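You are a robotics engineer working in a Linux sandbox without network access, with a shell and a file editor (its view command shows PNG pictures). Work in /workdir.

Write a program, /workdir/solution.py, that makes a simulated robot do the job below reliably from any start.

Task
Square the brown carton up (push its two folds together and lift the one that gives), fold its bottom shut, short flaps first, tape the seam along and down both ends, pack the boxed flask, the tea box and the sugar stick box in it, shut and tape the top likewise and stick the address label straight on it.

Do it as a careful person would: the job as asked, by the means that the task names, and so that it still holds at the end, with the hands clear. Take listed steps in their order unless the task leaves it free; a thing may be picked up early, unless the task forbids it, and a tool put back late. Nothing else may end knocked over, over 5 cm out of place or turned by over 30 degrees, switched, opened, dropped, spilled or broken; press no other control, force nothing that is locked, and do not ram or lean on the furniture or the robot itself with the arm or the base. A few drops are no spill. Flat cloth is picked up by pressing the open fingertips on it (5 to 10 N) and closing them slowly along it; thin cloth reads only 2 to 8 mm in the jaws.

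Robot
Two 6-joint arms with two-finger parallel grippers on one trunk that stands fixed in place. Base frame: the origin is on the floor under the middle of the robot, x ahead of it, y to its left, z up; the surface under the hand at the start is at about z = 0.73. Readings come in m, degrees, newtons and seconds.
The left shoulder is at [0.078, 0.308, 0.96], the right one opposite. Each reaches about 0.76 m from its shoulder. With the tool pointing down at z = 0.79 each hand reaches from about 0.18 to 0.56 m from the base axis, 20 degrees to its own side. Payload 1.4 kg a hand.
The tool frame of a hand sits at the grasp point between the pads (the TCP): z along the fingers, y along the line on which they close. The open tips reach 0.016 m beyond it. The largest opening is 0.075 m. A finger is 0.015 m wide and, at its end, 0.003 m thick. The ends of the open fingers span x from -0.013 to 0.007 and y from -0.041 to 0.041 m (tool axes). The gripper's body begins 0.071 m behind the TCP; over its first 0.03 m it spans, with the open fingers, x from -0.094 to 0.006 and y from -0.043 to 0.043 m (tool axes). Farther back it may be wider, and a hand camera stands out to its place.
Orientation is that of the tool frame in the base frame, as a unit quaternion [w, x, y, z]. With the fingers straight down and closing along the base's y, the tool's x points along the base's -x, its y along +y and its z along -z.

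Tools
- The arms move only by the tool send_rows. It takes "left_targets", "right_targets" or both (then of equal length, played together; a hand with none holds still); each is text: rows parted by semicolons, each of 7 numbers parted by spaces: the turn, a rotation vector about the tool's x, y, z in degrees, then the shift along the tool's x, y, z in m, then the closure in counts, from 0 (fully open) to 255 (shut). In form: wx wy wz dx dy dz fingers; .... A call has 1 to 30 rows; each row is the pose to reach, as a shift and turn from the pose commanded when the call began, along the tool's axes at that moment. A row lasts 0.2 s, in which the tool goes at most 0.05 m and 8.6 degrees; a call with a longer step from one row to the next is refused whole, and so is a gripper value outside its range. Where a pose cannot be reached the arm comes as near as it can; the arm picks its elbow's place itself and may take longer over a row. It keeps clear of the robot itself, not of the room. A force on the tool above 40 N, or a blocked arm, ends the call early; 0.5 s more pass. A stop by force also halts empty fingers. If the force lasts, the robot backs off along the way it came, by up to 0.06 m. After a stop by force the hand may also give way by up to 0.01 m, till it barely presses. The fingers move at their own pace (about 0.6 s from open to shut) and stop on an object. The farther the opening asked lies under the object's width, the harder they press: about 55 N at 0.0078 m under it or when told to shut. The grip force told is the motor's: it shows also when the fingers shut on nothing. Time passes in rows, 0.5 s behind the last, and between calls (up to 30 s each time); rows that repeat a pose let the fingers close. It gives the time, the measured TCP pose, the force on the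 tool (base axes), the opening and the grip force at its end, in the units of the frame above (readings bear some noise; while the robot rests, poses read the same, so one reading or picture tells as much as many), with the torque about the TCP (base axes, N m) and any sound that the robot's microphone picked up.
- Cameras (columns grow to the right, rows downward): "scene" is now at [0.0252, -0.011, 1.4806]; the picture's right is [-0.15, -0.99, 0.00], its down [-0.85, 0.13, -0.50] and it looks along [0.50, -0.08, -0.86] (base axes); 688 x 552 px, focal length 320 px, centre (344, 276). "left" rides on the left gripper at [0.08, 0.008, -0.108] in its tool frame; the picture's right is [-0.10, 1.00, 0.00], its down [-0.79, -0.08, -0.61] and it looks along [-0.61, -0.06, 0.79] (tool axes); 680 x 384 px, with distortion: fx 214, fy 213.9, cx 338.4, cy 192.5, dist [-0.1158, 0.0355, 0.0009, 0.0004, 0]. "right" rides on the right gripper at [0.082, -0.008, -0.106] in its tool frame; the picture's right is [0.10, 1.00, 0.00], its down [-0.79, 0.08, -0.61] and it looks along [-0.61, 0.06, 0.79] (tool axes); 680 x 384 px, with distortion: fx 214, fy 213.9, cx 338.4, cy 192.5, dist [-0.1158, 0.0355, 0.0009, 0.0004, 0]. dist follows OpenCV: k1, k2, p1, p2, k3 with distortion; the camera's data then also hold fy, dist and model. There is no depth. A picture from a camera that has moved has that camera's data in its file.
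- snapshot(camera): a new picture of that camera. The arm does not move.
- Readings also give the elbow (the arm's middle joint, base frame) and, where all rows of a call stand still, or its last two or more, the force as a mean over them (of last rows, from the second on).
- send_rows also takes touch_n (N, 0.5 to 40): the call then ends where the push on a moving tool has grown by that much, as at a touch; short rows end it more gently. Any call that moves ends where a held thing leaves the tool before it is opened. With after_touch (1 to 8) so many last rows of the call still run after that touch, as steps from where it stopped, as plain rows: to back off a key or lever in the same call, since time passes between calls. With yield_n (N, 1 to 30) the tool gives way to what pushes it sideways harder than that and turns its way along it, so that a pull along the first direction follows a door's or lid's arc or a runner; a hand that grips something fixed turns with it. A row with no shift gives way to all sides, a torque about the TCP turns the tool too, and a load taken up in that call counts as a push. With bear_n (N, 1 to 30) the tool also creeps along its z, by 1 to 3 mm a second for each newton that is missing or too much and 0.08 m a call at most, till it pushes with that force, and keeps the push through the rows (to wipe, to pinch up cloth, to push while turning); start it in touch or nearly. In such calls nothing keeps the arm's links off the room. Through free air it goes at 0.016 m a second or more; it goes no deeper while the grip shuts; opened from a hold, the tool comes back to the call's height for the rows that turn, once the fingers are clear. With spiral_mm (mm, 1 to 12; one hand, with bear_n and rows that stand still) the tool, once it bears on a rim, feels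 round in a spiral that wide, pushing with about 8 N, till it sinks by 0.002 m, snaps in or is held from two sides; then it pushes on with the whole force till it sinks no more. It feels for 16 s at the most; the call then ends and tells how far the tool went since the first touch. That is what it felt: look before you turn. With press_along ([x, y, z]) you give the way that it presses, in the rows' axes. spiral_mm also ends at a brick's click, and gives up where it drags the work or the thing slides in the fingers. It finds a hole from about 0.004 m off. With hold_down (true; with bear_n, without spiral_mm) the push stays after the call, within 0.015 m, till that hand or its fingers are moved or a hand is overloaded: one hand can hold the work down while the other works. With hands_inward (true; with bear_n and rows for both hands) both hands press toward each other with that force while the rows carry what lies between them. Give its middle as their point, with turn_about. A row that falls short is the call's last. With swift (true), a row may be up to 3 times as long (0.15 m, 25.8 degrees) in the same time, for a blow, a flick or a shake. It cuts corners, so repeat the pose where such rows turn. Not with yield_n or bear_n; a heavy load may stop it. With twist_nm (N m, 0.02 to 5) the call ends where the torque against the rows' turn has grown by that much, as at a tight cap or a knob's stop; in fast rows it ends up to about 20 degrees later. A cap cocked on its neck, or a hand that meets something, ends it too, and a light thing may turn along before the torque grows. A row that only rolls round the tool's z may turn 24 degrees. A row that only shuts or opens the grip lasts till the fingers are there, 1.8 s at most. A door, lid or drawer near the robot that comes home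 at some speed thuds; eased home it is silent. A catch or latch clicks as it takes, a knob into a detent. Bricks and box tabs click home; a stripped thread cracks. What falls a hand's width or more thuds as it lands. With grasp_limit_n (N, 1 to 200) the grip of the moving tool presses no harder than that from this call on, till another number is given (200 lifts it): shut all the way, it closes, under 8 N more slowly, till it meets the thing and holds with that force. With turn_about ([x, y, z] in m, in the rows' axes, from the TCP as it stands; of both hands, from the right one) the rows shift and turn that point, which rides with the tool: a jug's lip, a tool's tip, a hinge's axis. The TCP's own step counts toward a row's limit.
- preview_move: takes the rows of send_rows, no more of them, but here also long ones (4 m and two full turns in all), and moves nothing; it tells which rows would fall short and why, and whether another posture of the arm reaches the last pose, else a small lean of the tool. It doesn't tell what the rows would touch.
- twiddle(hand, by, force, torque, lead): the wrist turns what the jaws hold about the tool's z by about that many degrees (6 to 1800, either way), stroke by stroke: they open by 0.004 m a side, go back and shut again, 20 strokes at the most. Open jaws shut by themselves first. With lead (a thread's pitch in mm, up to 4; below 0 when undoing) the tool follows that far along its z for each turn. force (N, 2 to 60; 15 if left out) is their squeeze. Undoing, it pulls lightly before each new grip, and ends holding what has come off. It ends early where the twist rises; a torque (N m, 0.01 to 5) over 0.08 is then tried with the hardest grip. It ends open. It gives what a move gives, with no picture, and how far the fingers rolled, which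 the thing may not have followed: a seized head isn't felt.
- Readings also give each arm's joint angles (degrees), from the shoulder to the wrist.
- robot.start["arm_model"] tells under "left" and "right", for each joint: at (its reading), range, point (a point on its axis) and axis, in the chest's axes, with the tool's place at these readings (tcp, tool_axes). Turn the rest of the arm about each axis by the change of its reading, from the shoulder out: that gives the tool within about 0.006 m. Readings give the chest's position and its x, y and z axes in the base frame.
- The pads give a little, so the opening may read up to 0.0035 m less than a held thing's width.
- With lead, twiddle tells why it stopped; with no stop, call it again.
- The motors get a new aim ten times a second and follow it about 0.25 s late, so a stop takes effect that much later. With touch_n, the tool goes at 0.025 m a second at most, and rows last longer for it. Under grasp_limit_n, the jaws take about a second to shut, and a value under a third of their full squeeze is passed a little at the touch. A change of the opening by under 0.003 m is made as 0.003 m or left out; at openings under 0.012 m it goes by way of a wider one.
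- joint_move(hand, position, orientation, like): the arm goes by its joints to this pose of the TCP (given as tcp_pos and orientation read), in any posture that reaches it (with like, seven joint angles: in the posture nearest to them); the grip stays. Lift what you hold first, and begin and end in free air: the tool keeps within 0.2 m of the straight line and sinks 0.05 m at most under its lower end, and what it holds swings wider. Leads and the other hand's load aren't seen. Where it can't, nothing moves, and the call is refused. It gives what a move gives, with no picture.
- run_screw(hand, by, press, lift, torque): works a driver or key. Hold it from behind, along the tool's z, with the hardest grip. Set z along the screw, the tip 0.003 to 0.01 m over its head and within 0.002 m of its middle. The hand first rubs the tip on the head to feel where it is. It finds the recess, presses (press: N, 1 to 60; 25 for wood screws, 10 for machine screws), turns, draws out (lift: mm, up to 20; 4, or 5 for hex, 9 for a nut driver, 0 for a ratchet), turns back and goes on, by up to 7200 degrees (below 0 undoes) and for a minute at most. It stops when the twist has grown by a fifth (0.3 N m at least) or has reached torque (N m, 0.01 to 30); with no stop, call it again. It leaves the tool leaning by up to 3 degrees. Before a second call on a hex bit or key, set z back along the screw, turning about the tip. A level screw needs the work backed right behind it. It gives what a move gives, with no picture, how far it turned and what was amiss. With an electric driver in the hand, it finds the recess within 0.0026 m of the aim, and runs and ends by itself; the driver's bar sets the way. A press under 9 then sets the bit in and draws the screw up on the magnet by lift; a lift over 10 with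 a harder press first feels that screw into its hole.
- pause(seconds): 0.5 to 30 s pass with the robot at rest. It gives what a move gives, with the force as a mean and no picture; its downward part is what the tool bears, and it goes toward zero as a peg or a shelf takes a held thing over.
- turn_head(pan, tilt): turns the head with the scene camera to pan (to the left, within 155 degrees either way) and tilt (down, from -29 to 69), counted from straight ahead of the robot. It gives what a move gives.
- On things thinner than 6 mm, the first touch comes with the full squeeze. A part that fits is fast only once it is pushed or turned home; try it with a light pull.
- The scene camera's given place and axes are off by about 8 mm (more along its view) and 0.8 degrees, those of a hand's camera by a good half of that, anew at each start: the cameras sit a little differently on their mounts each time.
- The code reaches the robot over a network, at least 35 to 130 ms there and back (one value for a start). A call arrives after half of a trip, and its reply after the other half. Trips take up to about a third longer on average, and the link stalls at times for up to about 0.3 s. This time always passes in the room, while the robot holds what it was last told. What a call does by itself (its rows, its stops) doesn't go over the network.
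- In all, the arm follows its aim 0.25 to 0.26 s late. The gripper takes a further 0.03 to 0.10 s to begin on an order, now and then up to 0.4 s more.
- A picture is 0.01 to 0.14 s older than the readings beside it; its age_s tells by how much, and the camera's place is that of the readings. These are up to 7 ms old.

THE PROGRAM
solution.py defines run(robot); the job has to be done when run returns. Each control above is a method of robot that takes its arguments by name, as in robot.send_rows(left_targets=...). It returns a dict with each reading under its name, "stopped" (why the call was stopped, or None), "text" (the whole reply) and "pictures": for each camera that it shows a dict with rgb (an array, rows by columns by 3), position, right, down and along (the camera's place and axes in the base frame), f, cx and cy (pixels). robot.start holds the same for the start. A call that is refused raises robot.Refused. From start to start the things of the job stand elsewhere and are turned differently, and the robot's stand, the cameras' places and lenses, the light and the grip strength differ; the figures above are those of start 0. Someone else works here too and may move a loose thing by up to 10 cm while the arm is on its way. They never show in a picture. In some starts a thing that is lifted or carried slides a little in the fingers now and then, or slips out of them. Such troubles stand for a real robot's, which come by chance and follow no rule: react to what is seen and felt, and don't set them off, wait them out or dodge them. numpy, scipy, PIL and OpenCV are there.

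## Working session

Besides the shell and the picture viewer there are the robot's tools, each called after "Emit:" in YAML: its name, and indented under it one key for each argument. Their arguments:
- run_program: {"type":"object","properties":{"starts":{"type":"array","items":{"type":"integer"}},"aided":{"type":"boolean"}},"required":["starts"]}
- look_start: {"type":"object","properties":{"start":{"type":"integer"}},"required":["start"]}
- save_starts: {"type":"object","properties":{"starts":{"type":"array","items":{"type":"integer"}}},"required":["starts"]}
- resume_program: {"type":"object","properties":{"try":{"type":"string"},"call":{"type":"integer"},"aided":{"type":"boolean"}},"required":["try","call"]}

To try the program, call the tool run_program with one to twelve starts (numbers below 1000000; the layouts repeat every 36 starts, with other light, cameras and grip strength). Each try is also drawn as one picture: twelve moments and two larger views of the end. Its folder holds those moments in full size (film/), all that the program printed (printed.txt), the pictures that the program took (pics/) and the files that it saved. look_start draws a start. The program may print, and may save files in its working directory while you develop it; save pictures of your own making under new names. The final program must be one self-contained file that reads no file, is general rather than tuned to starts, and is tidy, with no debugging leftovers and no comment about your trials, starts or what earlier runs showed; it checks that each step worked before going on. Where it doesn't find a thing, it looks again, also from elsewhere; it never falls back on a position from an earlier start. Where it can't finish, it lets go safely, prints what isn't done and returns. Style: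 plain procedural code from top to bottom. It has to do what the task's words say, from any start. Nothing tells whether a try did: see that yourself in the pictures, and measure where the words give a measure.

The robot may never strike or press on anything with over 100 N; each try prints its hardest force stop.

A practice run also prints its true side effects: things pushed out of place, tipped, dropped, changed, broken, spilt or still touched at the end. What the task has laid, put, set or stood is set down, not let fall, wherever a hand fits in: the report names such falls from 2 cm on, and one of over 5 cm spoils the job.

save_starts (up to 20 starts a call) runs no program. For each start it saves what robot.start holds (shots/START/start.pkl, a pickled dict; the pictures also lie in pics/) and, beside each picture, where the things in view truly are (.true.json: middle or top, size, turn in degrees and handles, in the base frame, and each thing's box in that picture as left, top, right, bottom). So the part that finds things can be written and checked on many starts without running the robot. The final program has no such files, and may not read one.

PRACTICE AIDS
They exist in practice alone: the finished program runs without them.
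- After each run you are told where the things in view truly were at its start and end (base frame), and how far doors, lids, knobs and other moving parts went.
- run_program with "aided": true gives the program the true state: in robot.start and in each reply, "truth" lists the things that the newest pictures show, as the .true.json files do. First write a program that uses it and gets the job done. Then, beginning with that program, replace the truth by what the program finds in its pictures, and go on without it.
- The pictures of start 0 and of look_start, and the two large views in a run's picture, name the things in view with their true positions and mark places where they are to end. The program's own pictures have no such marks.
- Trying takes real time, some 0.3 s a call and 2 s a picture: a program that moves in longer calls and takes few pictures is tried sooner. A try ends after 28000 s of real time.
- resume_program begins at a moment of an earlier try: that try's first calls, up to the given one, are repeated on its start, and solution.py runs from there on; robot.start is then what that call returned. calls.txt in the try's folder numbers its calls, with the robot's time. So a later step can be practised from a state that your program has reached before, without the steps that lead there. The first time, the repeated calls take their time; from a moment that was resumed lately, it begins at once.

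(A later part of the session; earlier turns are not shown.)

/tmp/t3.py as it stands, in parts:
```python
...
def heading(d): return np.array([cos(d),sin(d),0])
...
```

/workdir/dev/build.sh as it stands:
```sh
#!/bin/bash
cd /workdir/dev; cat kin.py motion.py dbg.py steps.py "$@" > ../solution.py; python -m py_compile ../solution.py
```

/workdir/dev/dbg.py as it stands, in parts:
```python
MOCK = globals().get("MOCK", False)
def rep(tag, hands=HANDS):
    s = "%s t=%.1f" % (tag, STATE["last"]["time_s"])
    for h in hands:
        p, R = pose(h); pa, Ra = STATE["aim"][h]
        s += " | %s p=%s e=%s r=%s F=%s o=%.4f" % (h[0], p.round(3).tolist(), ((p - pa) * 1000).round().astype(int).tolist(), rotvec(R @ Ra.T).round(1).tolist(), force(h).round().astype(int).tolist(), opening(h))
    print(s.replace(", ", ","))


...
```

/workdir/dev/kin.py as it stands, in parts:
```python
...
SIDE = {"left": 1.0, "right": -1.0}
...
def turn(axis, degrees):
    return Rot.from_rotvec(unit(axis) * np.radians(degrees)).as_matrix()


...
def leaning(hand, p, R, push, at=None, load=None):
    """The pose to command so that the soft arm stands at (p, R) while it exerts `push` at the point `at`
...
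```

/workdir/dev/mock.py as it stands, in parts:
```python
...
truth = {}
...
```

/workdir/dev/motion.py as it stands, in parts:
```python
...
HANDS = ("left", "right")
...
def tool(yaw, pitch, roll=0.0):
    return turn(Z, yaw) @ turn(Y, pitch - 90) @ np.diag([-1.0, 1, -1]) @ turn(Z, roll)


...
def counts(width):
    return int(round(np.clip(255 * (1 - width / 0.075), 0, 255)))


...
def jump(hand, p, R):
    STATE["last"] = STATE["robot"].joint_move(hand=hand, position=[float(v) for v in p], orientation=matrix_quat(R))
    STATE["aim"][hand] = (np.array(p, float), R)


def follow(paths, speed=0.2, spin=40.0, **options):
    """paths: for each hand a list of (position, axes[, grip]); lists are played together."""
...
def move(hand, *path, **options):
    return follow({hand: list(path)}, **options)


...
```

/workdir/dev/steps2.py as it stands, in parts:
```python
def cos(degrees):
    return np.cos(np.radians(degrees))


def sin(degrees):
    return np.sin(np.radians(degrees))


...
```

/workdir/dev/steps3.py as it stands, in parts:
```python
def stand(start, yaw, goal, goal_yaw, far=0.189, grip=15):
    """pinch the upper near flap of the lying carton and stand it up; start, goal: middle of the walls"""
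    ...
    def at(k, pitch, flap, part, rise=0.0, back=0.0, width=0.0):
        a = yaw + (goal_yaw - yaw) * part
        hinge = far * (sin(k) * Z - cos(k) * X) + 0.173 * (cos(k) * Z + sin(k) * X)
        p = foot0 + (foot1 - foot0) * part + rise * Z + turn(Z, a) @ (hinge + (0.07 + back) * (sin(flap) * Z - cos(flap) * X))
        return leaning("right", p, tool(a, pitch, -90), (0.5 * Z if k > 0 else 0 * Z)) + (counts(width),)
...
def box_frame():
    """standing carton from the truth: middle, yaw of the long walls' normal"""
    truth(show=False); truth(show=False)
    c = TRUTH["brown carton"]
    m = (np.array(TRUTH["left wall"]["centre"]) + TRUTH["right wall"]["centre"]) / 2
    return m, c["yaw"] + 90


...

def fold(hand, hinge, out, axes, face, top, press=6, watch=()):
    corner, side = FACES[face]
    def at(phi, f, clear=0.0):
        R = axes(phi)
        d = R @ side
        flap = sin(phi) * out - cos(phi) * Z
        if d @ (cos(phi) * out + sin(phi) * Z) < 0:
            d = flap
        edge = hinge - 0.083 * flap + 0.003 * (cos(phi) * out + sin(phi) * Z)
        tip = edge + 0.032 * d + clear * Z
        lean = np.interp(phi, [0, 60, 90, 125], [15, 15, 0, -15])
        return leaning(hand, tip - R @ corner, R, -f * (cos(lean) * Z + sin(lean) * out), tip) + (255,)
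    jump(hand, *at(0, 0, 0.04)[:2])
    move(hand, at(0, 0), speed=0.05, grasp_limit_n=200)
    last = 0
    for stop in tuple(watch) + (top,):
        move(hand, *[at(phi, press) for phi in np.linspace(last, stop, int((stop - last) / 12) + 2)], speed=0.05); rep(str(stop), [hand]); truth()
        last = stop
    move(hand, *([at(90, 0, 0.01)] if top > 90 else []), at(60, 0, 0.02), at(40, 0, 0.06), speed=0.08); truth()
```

Emit:
resume_program:
  try: "027_start22"
  call: 66
  aided: true

```text
start 22: the program ran to its end; ended at 136 s after 36 calls; force stops 0; side effects: none; picture: runs/036_start22/film.png
truly, at the start (base frame, m): brown carton middle [0.445, -0.163, 0.732], turned -85.0 degrees; boxed flask middle [0.38, 0.192, 0.757], turned -95.0 degrees; brown carton inside top [0.401, -0.167, 0.818], turned -85.0 degrees; tea box middle [0.498, 0.166, 0.751], turned -114.0 degrees; sugar stick box middle [0.627, 0.003, 0.747], turned 144.0 degrees; address label middle [0.614, 0.207, 0.805], turned -104.0 degrees; brown carton left bottom flap middle [0.353, -0.136, 0.739], turned to 0.0 degrees (shut 90.0, open 0.0); brown carton front bottom flap middle [0.352, -0.171, 0.732], turned to 0.0 degrees (shut 90.0, open 0.0); brown carton left wall middle [0.442, -0.128, 0.739], turned to 2.0 degrees (shut 90.0, open 0.0); brown carton back bottom flap middle [0.366, -0.34, 0.742], turned to 0.0 degrees (shut 90.0, open 0.0); brown carton left top flap middle [0.532, -0.12, 0.739], turned to 0.0 degrees (shut 90.0, open 0.0); brown carton back wall middle [0.459, -0.332, 0.742], turned to 178.0 degrees (shut 90.0, open 0.0); brown carton front top flap middle [0.539, -0.155, 0.732], turned to 0.0 degrees (shut 90.0, open 0.0); brown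 carton back top flap middle [0.553, -0.324, 0.742], turned to 0.0 degrees (shut 90.0, open 0.0)
truly, at the end (base frame, m): brown carton middle [0.325, -0.137, 0.866], turned -43.0 degrees; boxed flask middle [0.392, 0.387, 0.757], turned 174.0 degrees; brown carton inside top [0.384, -0.074, 0.911], turned -43.0 degrees; tea box middle [0.491, 0.168, 0.751], turned -120.0 degrees; sugar stick box middle [0.491, 0.302, 0.747], turned 177.0 degrees; address label middle [0.608, 0.232, 0.805], turned -118.0 degrees; brown carton left bottom flap middle [0.301, 0.005, 0.956], turned to -0.0 degrees (shut 90.0, open 0.0); brown carton front bottom flap middle [0.324, -0.137, 0.96], turned to -0.3 degrees (shut 90.0, open 0.0); brown carton back bottom flap middle [0.455, -0.02, 0.96], turned to -1.4 degrees (shut 90.0, open 0.0); brown carton right bottom flap middle [0.47, -0.154, 0.955], turned to 15.3 degrees (shut 90.0, open 0.0); brown carton left wall middle [0.301, 0.005, 0.866], turned to 84.9 degrees (shut 90.0, open 0.0); brown carton back wall middle [0.454, -0.021, 0.866], turned to 95.1 degrees (shut 90.0, open 0.0); brown carton right wall middle [0.478, -0.162, 0.866], turned to 84.9 degrees (shut 90.0, open 0.0); brown carton left top flap middle [0.301, 0.005, 0.777], turned to 0.0 degrees (shut 90.0, open 0.0); brown carton front top flap middle [0.325, -0.137, 0.773], turned to 0.1 degrees (shut 90.0, open 0.0); brown carton back top flap middle [0.453, -0.022, 0.773], turned to 1.2 degrees (shut 90.0, open 0.0)
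truly, parts that move: brown carton left bottom flap turns from 90 (shut) to 0 (open) degrees: 0 at the start, 0 to 0 on the way, -0 at the end; brown carton front bottom flap turns from 90 (shut) to 0 (open) degrees: 0 at the start, -0.3 to 0.2 on the way, -0.3 at the end; brown carton left wall turns from 90 (shut) to 0 (open) degrees: 2 at the start, 2 to 85.7 on the way, 84.9 at the end; brown carton back bottom flap turns from 90 (shut) to 0 (open) degrees: 0 at the start, -4.3 to 5.6 on the way, -1.4 at the end; brown carton left top flap turns from 90 (shut) to 0 (open) degrees: 0 at the start, 0 to 0 on the way, 0 at the end; brown carton back wall turns from 90 (shut) to 0 (open) degrees: 178 at the start, 94.2 to 178 on the way, 95.1 at the end; brown carton front top flap turns from 90 (shut) to 0 (open) degrees: 0 at the start, -1.7 to 1.8 on the way, 0.1 at the end; brown carton back top flap turns from 90 (shut) to 0 (open) degrees: 0 at the start, 0 to 5.6 on the way, 1.2 at the end
   T: kb=5 lw=78 ([0.349, -0.191, 0.863], -40.0, 78)
   T: kb=1 lw=78 ([0.369, -0.168, 0.866], -40.0, 90)
[ 0.437  -0.1135  0.866 ] 50.0
30 t=115.2 | r p=[0.518,-0.173,0.989] e=[24,-2,34] r=[1.2,-8.9,-2.1] F=[2,0,7] o=0.0000
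   T: kb=-1 ft=1 lw=81 rb=23 ([0.368, -0.168, 0.866], -41.0, 90)
60 t=117.2 | r p=[0.479,-0.156,0.946] e=[5,0,9] r=[-0.0,-2.4,-0.2] F=[0,-1,1] o=0.0000
   T: kb=-1 ft=1 lw=85 rb=28 ([0.324, -0.134, 0.866], -42.0, 90)
90 t=118.7 | r p=[0.483,-0.158,0.936] e=[0,3,18] r=[1.0,-2.1,0.7] F=[-5,-1,3] o=0.0000
   T: kb=-1 kt=1 lw=85 rb=21 ([0.327, -0.135, 0.869], -42.0, 90)
120 t=120.2 | r p=[0.508,-0.169,0.93] e=[15,0,37] r=[1.4,-5.6,0.1] F=[4,0,11] o=0.0000
   T: kb=-1 kt=5 ft=-1 lw=85 rb=34 ([0.348, -0.147, 0.887], -42.0, 89)
   T: kb=-1 kt=1 lw=84 rb=18 ([0.326, -0.133, 0.866], -42.0, 90)
60 t=129.5 | r p=[0.372,-0.072,0.942] e=[0,1,0] r=[0.2,0.3,-0.1] F=[0,0,1] o=0.0000
   T: kb=-1 kt=1 lw=84 rb=15 ([0.327, -0.135, 0.866], -42.0, 90)
90 t=131.4 | r p=[0.359,-0.077,0.915] e=[1,0,0] r=[0.2,0.0,0.1] F=[5,2,2] o=0.0000
   T: kb=-1 kt=1 lw=84 rb=15 ([0.326, -0.135, 0.866], -42.0, 90)
120 t=132.9 | r p=[0.349,-0.072,0.894] e=[2,-1,5] r=[0.2,-0.9,-0.1] F=[1,0,1] o=0.0000
   T: kb=-1 kt=1 lw=84 rb=15 ([0.325, -0.136, 0.866], -43.0, 90)
   T: kb=-1 kt=1 lw=84 rb=15 ([0.325, -0.137, 0.866], -43.0, 90)
```

```bash
cd /workdir/dev
sed -n '67,100p' ../runs/034_start22/calls.txt | tr '\n' ';'
cat > ex15.py <<'E'


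def main(robot):
    c, yaw = box_frame(); print(c, yaw)
    if MOCK: c, yaw = np.array([0.4, -0.133, 0]), 1
    c[2] = 0.917
    u, t = heading(yaw), heading(yaw + 90)
    for top in (90, 110, 130):
        fold("right", c - 0.12 * t, -t, lambda phi: turn(t, -12) @ tool(yaw + 90, np.interp(phi, [68, 90], [113, 90])), "back", top, watch=(70,) if top == 90 else ())
        if not MOCK:
            c, yaw = box_frame(); c[2] = 0.917
            u, t = heading(yaw), heading(yaw + 90)
E
./build.sh gun.py steps2.py steps3.py ex15.py; python mock.py ../runs/034_start22
```

```text
67 87.0 s snapshot;68 87.1 s snapshot;69 88.4 s joint_move;70 90.2 s joint_move;71 92.8 s send_rows;72 96.8 s send_rows;73 99.8 s send_rows;74 102.2 s send_rows;75 104.9 s send_rows;76 106.7 s send_rows;77 106.8 s snapshot;78 108.4 s send_rows;79 108.5 s snapshot;80 108.6 s snapshot;81 109.8 s joint_move;82 111.3 s send_rows;83 111.4 s snapshot;84 112.8 s send_rows;85 112.9 s snapshot;86 114.0 s send_rows;87 114.1 s snapshot;88 115.1 s send_rows;89 115.2 s snapshot;90 116.4 s send_rows;91 116.5 s snapshot;92 117.7 s send_rows;93 117.8 s snapshot;94 119.0 s send_rows;95 119.1 s snapshot;96 122.1 s send_rows;97 122.2 s snapshot;dry run ok
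```

Emit:
resume_program:
  try: "034_start22"
  call: 80
  aided: true

```text
start 22: the program crashed; ended at 120 s after 13 calls; force stops 0; side effects: none; picture: runs/037_start22/film.png
truly, at the start (base frame, m): brown carton middle [0.445, -0.163, 0.732], turned -85.0 degrees; boxed flask middle [0.38, 0.192, 0.757], turned -95.0 degrees; brown carton inside top [0.401, -0.167, 0.818], turned -85.0 degrees; tea box middle [0.498, 0.166, 0.751], turned -114.0 degrees; sugar stick box middle [0.627, 0.003, 0.747], turned 144.0 degrees; address label middle [0.614, 0.207, 0.805], turned -104.0 degrees; brown carton left bottom flap middle [0.353, -0.136, 0.739], turned to 0.0 degrees (shut 90.0, open 0.0); brown carton front bottom flap middle [0.352, -0.171, 0.732], turned to 0.0 degrees (shut 90.0, open 0.0); brown carton left wall middle [0.442, -0.128, 0.739], turned to 2.0 degrees (shut 90.0, open 0.0); brown carton back bottom flap middle [0.366, -0.34, 0.742], turned to 0.0 degrees (shut 90.0, open 0.0); brown carton left top flap middle [0.532, -0.12, 0.739], turned to 0.0 degrees (shut 90.0, open 0.0); brown carton back wall middle [0.459, -0.332, 0.742], turned to 178.0 degrees (shut 90.0, open 0.0); brown carton front top flap middle [0.539, -0.155, 0.732], turned to 0.0 degrees (shut 90.0, open 0.0); brown carton back top flap middle [0.553, -0.324, 0.742], turned to 0.0 degrees (shut 90.0, open 0.0)
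truly, at the end (base frame, m): brown carton middle [0.325, -0.073, 0.866], turned -94.0 degrees; boxed flask middle [0.392, 0.387, 0.757], turned 174.0 degrees; brown carton inside top [0.411, -0.08, 0.911], turned -94.0 degrees; tea box middle [0.491, 0.168, 0.751], turned -120.0 degrees; sugar stick box middle [0.491, 0.302, 0.747], turned 177.0 degrees; address label middle [0.608, 0.232, 0.805], turned -118.0 degrees; brown carton right bottom flap middle [0.404, -0.19, 0.951], turned to 28.1 degrees (shut 90.0, open 0.0); brown carton right wall middle [0.401, -0.21, 0.866], turned to 83.9 degrees (shut 90.0, open 0.0); brown carton back bottom flap middle [0.497, -0.104, 0.96], turned to -1.5 degrees (shut 90.0, open 0.0); brown carton front bottom flap middle [0.325, -0.073, 0.96], turned to 0.2 degrees (shut 90.0, open 0.0); brown carton left wall middle [0.42, 0.033, 0.866], turned to 83.9 degrees (shut 90.0, open 0.0); brown carton left bottom flap middle [0.42, 0.033, 0.956], turned to -0.0 degrees (shut 90.0, open 0.0); brown carton left top flap middle [0.42, 0.033, 0.777], turned to 0.0 degrees (shut 90.0, open 0.0); brown carton back wall middle [0.496, -0.104, 0.866], turned to 96.1 degrees (shut 90.0, open 0.0); brown carton right top flap middle [0.4, -0.21, 0.777], turned to 0.0 degrees (shut 90.0, open 0.0); label feeder middle [0.631, 0.22, 0.767], turned -118.0 degrees
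truly, parts that move: brown carton left bottom flap turns from 90 (shut) to 0 (open) degrees: 0 at the start, 0 to 0 on the way, -0 at the end; brown carton front bottom flap turns from 90 (shut) to 0 (open) degrees: 0 at the start, 0 to 0.2 on the way, 0.2 at the end; brown carton left wall turns from 90 (shut) to 0 (open) degrees: 2 at the start, 2 to 86.4 on the way, 83.9 at the end; brown carton back bottom flap turns from 90 (shut) to 0 (open) degrees: 0 at the start, -4.3 to 14.6 on the way, -1.5 at the end; brown carton left top flap turns from 90 (shut) to 0 (open) degrees: 0 at the start, 0 to 0 on the way, 0 at the end; brown carton back wall turns from 90 (shut) to 0 (open) degrees: 178 at the start, 93.6 to 178 on the way, 96.1 at the end; brown carton front top flap turns from 90 (shut) to 0 (open) degrees: 0 at the start, 0 to 1.8 on the way, 1.2 at the end; brown carton back top flap turns from 90 (shut) to 0 (open) degrees: 0 at the start, 0 to 1.1 on the way, 0.9 at the end
[ 0.3995 -0.133   0.866 ] 1.0
70 t=115.0 | r p=[0.403,-0.204,0.957] e=[11,-2,18] r=[-0.3,-4.5,0.2] F=[2,1,5] o=0.0000
   T: kb=-3 ft=1 lw=85 rb=58 ([0.319, -0.108, 0.866], -94.0, 90)
90 t=116.7 | r p=[0.39,-0.222,0.937] e=[6,-6,17] r=[-1.5,-2.6,-0.6] F=[0,0,8] o=0.0000
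   T: kb=-1 ft=1 lw=86 rb=47 ([0.321, -0.094, 0.866], -93.0, 90)
   T: kb=-1 lw=83 rb=28 ([0.325, -0.073, 0.866], -94.0, 90)
Traceback (most recent call last):
  File "solution.py", line 228, in run
    main(robot)
    ~~~~^^^^^^^
  File "solution.py", line 498, in main
    fold("right", c - 0.12 * t, -t, lambda phi: turn(t, -12) @ tool(yaw + 90, np.interp(phi, [68, 90], [113, 90])), "back", top, watch=(70,) if top == 90 else ())
    ~~~~^^^^^^^^^^^^^^^^^^^^^^^^^^^^^^^^^^^^^^^^^^^^^^^^^^^^^^^^^^^^^^^^^^^^^^^^^^^^^^^^^^^^^^^^^^^^^^^^^^^^^^^^^^^^^^^^^^^^^^^^^^^^^^^^^^^^^^^^^^^^^^^^^^^^^^^^^^
  File "solution.py", line 483, in fold
    jump(hand, *at(0, 0, 0.04)[:2])
    ~~~~^^^^^^^^^^^^^^^^^^^^^^^^^^^
  File "solution.py", line 142, in jump
    STATE["last"] = STATE["robot"].joint_move(hand=hand, position=[float(v) for v in p], orientation=matrix_quat(R))
                    ~~~~~~~~~~~~~~~~~~~~~~~~~^^^^^^^^^^^^^^^^^^^^^^^^^^^^^^^^^^^^^^^^^^^^^^^^^^^^^^^^^^^^^^^^^^^^^^^
Refused: it found no way there; nothing moved
```

```bash
cd /workdir/dev; python - <<'E'
s=open('steps3.py').read()
s=s.replace("tip = edge + 0.032 * d + clear * Z","tip = edge + np.interp(phi, [45, 80], [0.03, 0.014]) * d + clear * Z")
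s=s.replace("    jump(hand, *at(0, 0, 0.04)[:2])\n    move(hand, at(0, 0), speed","    if first:\n        jump(hand, *at(0, 0, 0.04)[:2])\n    move(hand, at(0, 0, 0.04), at(0, 0), speed")
s=s.replace("press=6, watch=()","press=6, watch=(), first=True")
s=s.replace("at(60, 0, 0.02), at(40, 0, 0.06), speed","at(75, 0, 0.03), at(40, 0, 0.06), speed")
open('steps3.py','w').write(s)
E
cat > ex15.py <<'E'


def main(robot):
    c, yaw = box_frame(); print(c, yaw)
    if MOCK: c, yaw = np.array([0.4, -0.133, 0]), 1
    c[2] = 0.917
    u, t = heading(yaw), heading(yaw + 90)
    R = tool(-70, 40)
    p = c + 0.1235 * t - 0.03 * Z - R @ [0, 0, 0.016]
    jump("left", p + 0.05 * t + 0.1 * Z, R)
    move("left", (p + 0.05 * t, R, 255), (p - 0.004 * t, R), speed=0.08, grasp_limit_n=200)
    for top in (90, 110, 130):
        fold("right", c - 0.12 * t, -t, lambda phi: turn(t, -12) @ tool(yaw + 90, np.interp(phi, [68, 90], [113, 95])), "back", top, watch=(70,) if top == 90 else (), first=top == 90)
E
./build.sh gun.py steps2.py steps3.py ex15.py; python mock.py ../runs/034_start22
```

```text
REACH right (np.float64(-0.0723609134626173), 9) 10 [ 0.4    -0.2355  1.0509] [ 28.6727  19.1656  73.5238  88.0724 115.7802 -59.7029]
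REACH right (np.float64(-0.0723609134626173), 11) 12 [ 0.4    -0.2355  1.0509] [ 28.6727  19.1656  73.5238  88.0724 115.7802 -59.7029]
REACH right (np.float64(-0.0723609134626173), 12) 13 [ 0.4    -0.2355  1.0509] [ 28.6727  19.1656  73.5238  88.0724 115.7802 -59.7029]
```

Emit:
resume_program:
  try: "034_start22"
  call: 80
  aided: true

```text
start 22: the program ran to its end; ended at 147 s after 22 calls; force stops 0; side effects: none; picture: runs/038_start22/film.png
truly, at the start (base frame, m): brown carton middle [0.445, -0.163, 0.732], turned -85.0 degrees; boxed flask middle [0.38, 0.192, 0.757], turned -95.0 degrees; brown carton inside top [0.401, -0.167, 0.818], turned -85.0 degrees; tea box middle [0.498, 0.166, 0.751], turned -114.0 degrees; sugar stick box middle [0.627, 0.003, 0.747], turned 144.0 degrees; address label middle [0.614, 0.207, 0.805], turned -104.0 degrees; brown carton left bottom flap middle [0.353, -0.136, 0.739], turned to 0.0 degrees (shut 90.0, open 0.0); brown carton front bottom flap middle [0.352, -0.171, 0.732], turned to 0.0 degrees (shut 90.0, open 0.0); brown carton left wall middle [0.442, -0.128, 0.739], turned to 2.0 degrees (shut 90.0, open 0.0); brown carton back bottom flap middle [0.366, -0.34, 0.742], turned to 0.0 degrees (shut 90.0, open 0.0); brown carton left top flap middle [0.532, -0.12, 0.739], turned to 0.0 degrees (shut 90.0, open 0.0); brown carton back wall middle [0.459, -0.332, 0.742], turned to 178.0 degrees (shut 90.0, open 0.0); brown carton front top flap middle [0.539, -0.155, 0.732], turned to 0.0 degrees (shut 90.0, open 0.0); brown carton back top flap middle [0.553, -0.324, 0.742], turned to 0.0 degrees (shut 90.0, open 0.0)
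truly, at the end (base frame, m): brown carton middle [0.313, -0.161, 0.866], turned -88.0 degrees; boxed flask middle [0.392, 0.387, 0.757], turned 174.0 degrees; brown carton inside top [0.4, -0.158, 0.911], turned -88.0 degrees; tea box middle [0.491, 0.168, 0.751], turned -120.0 degrees; sugar stick box middle [0.491, 0.302, 0.747], turned 177.0 degrees; address label middle [0.608, 0.232, 0.805], turned -118.0 degrees; brown carton left wall middle [0.395, -0.04, 0.866], turned to 87.7 degrees (shut 90.0, open 0.0); brown carton left bottom flap middle [0.395, -0.041, 0.956], turned to 1.5 degrees (shut 90.0, open 0.0); brown carton right bottom flap middle [0.404, -0.244, 0.931], turned to 65.9 degrees (shut 90.0, open 0.0); brown carton left top flap middle [0.395, -0.04, 0.777], turned to 0.0 degrees (shut 90.0, open 0.0); brown carton back bottom flap middle [0.488, -0.161, 0.96], turned to -1.4 degrees (shut 90.0, open 0.0); brown carton front bottom flap middle [0.313, -0.161, 0.96], turned to 0.2 degrees (shut 90.0, open 0.0); brown carton back wall middle [0.487, -0.161, 0.866], turned to 92.3 degrees (shut 90.0, open 0.0); brown carton right wall middle [0.404, -0.283, 0.866], turned to 87.7 degrees (shut 90.0, open 0.0); brown carton front top flap middle [0.314, -0.161, 0.773], turned to 1.1 degrees (shut 90.0, open 0.0); brown carton back top flap middle [0.486, -0.161, 0.773], turned to 0.8 degrees (shut 90.0, open 0.0)
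truly, parts that move: brown carton left bottom flap turns from 90 (shut) to 0 (open) degrees: 0 at the start, 0 to 6.1 on the way, 1.5 at the end; brown carton front bottom flap turns from 90 (shut) to 0 (open) degrees: 0 at the start, 0 to 0.2 on the way, 0.2 at the end; brown carton left wall turns from 90 (shut) to 0 (open) degrees: 2 at the start, 2 to 87.8 on the way, 87.7 at the end; brown carton back bottom flap turns from 90 (shut) to 0 (open) degrees: 0 at the start, -2.1 to 0.2 on the way, -1.4 at the end; brown carton left top flap turns from 90 (shut) to 0 (open) degrees: 0 at the start, 0 to 0 on the way, 0 at the end; brown carton back wall turns from 90 (shut) to 0 (open) degrees: 178 at the start, 92.2 to 178 on the way, 92.3 at the end; brown carton front top flap turns from 90 (shut) to 0 (open) degrees: 0 at the start, 0 to 1.9 on the way, 1.1 at the end; brown carton back top flap turns from 90 (shut) to 0 (open) degrees: 0 at the start, 0 to 1.1 on the way, 0.8 at the end
[ 0.3995 -0.133   0.866 ] 1.0
70 t=120.0 | r p=[0.393,-0.204,0.958] e=[1,-15,15] r=[-4.0,-1.4,-0.1] F=[3,-1,3] o=0.0000
   T: kb=-2 ft=1 lb=6 lw=86 rb=65 ([0.314, -0.143, 0.866], -88.0, 90)
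90 t=121.5 | r p=[0.393,-0.202,0.931] e=[7,-7,10] r=[-2.2,-2.2,-0.5] F=[-1,-1,2] o=0.0000
   T: kb=-1 ft=1 lb=6 lw=87 rb=89 ([0.314, -0.144, 0.866], -89.0, 90)
REACH right (np.float64(-0.055451445786957265), 9) 10 [ 0.3995 -0.2355  1.0509] [ 28.7117  19.0635  73.6616  88.0555 115.7797 -59.6596]
   T: kb=-1 ft=1 lb=2 lw=87 rb=44 ([0.315, -0.15, 0.866], -88.0, 90)
110 t=132.2 | r p=[0.393,-0.203,0.906] e=[9,0,8] r=[-0.2,-2.8,0.2] F=[2,2,4] o=0.0000
   T: kb=-1 ft=1 lb=3 lw=87 rb=111 ([0.314, -0.15, 0.866], -88.0, 90)
REACH right (np.float64(-0.055451445786957265), 11) 12 [ 0.3995 -0.2355  1.0509] [ 28.7117  19.0635  73.6616  88.0555 115.7797 -59.6596]
   T: kb=-1 ft=1 lb=1 lw=87 rb=56 ([0.315, -0.152, 0.866], -88.0, 90)
130 t=143.6 | r p=[0.391,-0.212,0.886] e=[8,6,9] r=[0.8,-2.5,0.4] F=[1,2,3] o=0.0000
   T: kb=-1 ft=1 lb=1 lw=87 rb=127 ([0.314, -0.155, 0.866], -88.0, 90)
REACH right (np.float64(-0.055451445786957265), 12) 13 [ 0.3995 -0.2355  1.0509] [ 28.7117  19.0635  73.6616  88.0555 115.7797 -59.6596]
   T: kb=-1 ft=1 lb=1 lw=87 rb=65 ([0.313, -0.161, 0.866], -88.0, 90)
```

```bash
cd /workdir/dev
cat > steps4.py <<'E'


def short_flaps(c, yaw, goal, goal_yaw, rim, lean=20, shift=-0.02):
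    """c: middle; yaw: heading of the long walls' normal"""
    def at(hand, c, yaw, out, up, width, push=(0, 0), toe=0, inner=False):
        s = SIDE[hand]
        u, t = heading(yaw), s * heading(yaw + 90)
        R = turn(u, s * toe) @ tool(yaw, 90 - lean)
        tip = np.array([*c[:2], rim + up]) + (0.1218 + out) * t + shift * u
        spot = np.array([0, -s * 0.041 if inner else 0, 0.016])
        return leaning(hand, tip - R @ spot, R, push[0] * t + push[1] * Z, tip) + (counts(width),)
    def both(*ways, **options):
        return follow({h: [way(h) for way in ways] for h in HANDS}, **options)
    for h in HANDS:
        jump(h, *at(h, c, yaw, 0, 0.125, 0.06)[:2])
    both(lambda h: at(h, c, yaw, 0, 0.11, 0.06), lambda h: at(h, c, yaw, 0, 0.06, 0.06), speed=0.08)
    both(lambda h: at(h, c, yaw, 0, 0.06, 0), grasp_limit_n=15)
    both(lambda h: at(h, goal, goal_yaw, 0, 0.062, 0, (5, 0.3)), speed=0.05); rep("pull"); truth()
    c, yaw = goal, goal_yaw
    both(lambda h: at(h, c, yaw, 0, 0.062, 0), lambda h: at(h, c, yaw, 0, 0.062, 0.04), lambda h: at(h, c, yaw, 0, 0.105, 0.04), speed=0.08); truth()
    def arc(phi, r, f=3):
        return lambda h: at(h, c, yaw, 0.004 * cos(phi) - r * sin(phi), r * cos(phi) + 0.004 * sin(phi), 0.075, (-f * cos(phi), -f * sin(phi)), inner=True)
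    both(lambda h: at(h, c, yaw, 0.02, 0.105, 0.075, inner=True), lambda h: at(h, c, yaw, 0.02, 0.068, 0.075, inner=True), speed=0.1)
    both(*[arc(phi, 0.068) for phi in (0, 15, 30)], speed=0.05); rep("30"); truth()
    both(arc(45, 0.068), arc(60, 0.063), arc(75, 0.056), arc(90, 0.052), speed=0.05); rep("90"); truth()
    both(arc(115, 0.054), speed=0.05); rep("115"); truth()
    both(lambda h: at(h, c, yaw, -0.004, -0.022, 0, (0, -3)), grasp_limit_n=25); rep("pinch"); truth()
    both(lambda h: at(h, c, yaw, -0.004, -0.022, 0.06), lambda h: at(h, c, yaw, -0.004, -0.022, 0.06), lambda h: at(h, c, yaw, 0, 0.11, 0.06), speed=0.06); truth()
E
cat > ex16.py <<'E'


def main(robot):
    c, yaw = box_frame(); print(c, yaw)
    if MOCK: c, yaw = np.array([0.4, -0.133, 0]), 1
    jump("left", [0.35, 0.2, 1.08], tool(0, 60))
    short_flaps(c, yaw, np.array([0.44, -0.11]), 0, 0.917, lean=24)
E
./build.sh gun.py steps2.py steps3.py steps4.py ex16.py; python mock.py ../runs/034_start22
```

```text
JUMP UNREACHABLE left [ 0.371 -0.012  1.057] [ 48.  39.  33.  92. 108.  46.] -3.6 line 505
```

```bash
cd /workdir; ls dev runs | head -120
```

```text
pitch range by z (rows) and radial distance of TCP from J1 (cols)
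           0.20      0.25      0.30      0.35      0.40      0.45      0.50      0.55      0.60      0.65      0.70
0.75    60..150   46..140   34..130   30..120   24..110   18.. 98   12.. 86    6.. 74    0.. 62  -10.. 50  -22.. 36
0.80    54..146   44..136   30..126   22..116   18..108   14.. 98   10.. 86    4.. 74   -2.. 62  -12.. 50  -30.. 36
0.85    44..138   38..128   28..120   16..112   12..102    8.. 94    4.. 82    0.. 70   -6.. 60  -14.. 48  -36.. 34
0.90    30..128   28..120   20..112    8..104    6.. 98    2.. 88    0.. 78   -6.. 68  -10.. 56  -18.. 44  -30.. 32
0.95    22..112   16..108   12..102    0.. 96   -2.. 90   -4.. 84   -6.. 74  -10.. 62  -14.. 52  -22.. 40  -32.. 28
1.00    14.. 96    4.. 96    2.. 92  -10.. 88  -10.. 82  -10.. 76  -12.. 68  -16.. 56  -20.. 46  -26.. 36  -38.. 24
1.05     8.. 82   -8.. 82  -10.. 82  -18.. 78  -16.. 74  -18.. 68  -18.. 60  -22.. 50  -26.. 40  -32.. 30  -44.. 18
1.10    -2.. 68  -20.. 70  -22.. 70  -26.. 68  -24.. 66  -24.. 60  -26.. 52  -28.. 42  -32.. 34  -38.. 24  -56.. 12
1.15   -14.. 56  -32.. 60  -36.. 60  -34.. 58  -32.. 56  -30.. 50  -32.. 42  -34.. 34  -38.. 26  -44.. 16  -56..  4
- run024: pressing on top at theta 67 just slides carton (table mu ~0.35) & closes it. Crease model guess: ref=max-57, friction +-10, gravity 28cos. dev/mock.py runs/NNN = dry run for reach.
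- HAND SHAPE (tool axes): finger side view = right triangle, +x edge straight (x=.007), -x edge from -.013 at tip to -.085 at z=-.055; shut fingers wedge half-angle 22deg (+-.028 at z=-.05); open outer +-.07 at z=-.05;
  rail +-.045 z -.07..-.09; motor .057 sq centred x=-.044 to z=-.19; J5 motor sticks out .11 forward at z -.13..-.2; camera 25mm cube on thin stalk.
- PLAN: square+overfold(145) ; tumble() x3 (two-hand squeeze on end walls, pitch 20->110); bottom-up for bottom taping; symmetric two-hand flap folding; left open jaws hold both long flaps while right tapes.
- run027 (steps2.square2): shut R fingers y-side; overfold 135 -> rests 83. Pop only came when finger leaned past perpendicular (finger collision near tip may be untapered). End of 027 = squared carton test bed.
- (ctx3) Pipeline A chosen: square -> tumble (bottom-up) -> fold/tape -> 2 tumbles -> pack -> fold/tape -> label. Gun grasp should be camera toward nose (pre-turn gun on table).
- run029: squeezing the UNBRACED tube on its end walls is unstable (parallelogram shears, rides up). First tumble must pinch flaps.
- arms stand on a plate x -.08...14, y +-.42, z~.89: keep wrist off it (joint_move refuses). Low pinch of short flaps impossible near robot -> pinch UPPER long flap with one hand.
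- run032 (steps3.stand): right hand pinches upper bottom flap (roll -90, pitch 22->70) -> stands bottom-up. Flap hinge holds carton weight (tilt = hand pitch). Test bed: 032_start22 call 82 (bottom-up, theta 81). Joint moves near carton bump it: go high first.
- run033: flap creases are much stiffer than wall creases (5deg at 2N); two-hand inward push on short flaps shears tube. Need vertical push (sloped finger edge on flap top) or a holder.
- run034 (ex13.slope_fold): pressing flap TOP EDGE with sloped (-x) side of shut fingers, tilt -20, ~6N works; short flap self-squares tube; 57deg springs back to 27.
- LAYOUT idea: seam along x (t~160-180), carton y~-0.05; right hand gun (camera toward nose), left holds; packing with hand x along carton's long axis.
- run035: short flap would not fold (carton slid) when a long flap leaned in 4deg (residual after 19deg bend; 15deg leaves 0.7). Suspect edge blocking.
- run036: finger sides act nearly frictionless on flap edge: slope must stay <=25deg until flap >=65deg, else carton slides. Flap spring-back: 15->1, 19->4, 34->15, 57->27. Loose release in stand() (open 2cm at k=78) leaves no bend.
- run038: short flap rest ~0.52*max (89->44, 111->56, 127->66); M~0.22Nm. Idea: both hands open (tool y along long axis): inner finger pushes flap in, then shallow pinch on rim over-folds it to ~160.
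dev:
build.sh
cam.py
dbg.py
ex1.py
ex10.py
ex11.py
ex12.py
ex13.py
ex14.py
ex15.py
ex16.py
ex2.py
ex3.py
ex4.py
ex5.py
ex6.py
ex7.py
ex8.py
ex9.py
gun.py
kin.py
mock.py
mont.py
motion.py
steps.py
steps2.py
steps3.py
steps4.py
t.py

runs:
003_start25
004_start25
005_start25
006_start25
007_start29
008_start29
009_start29
010_start29
011_start22
012_start22
013_start22
014_start22
015_start22
016_start22
017_start22
018_start22
019_start22
020_start22
021_start22
022_start22
023_start22
024_start22
025_start22
026_start22
027_start22
028_start22
029_start22
030_start22
031_start22
032_start22
033_start22
034_start22
035_start22
036_start22
037_start22
038_start22
```

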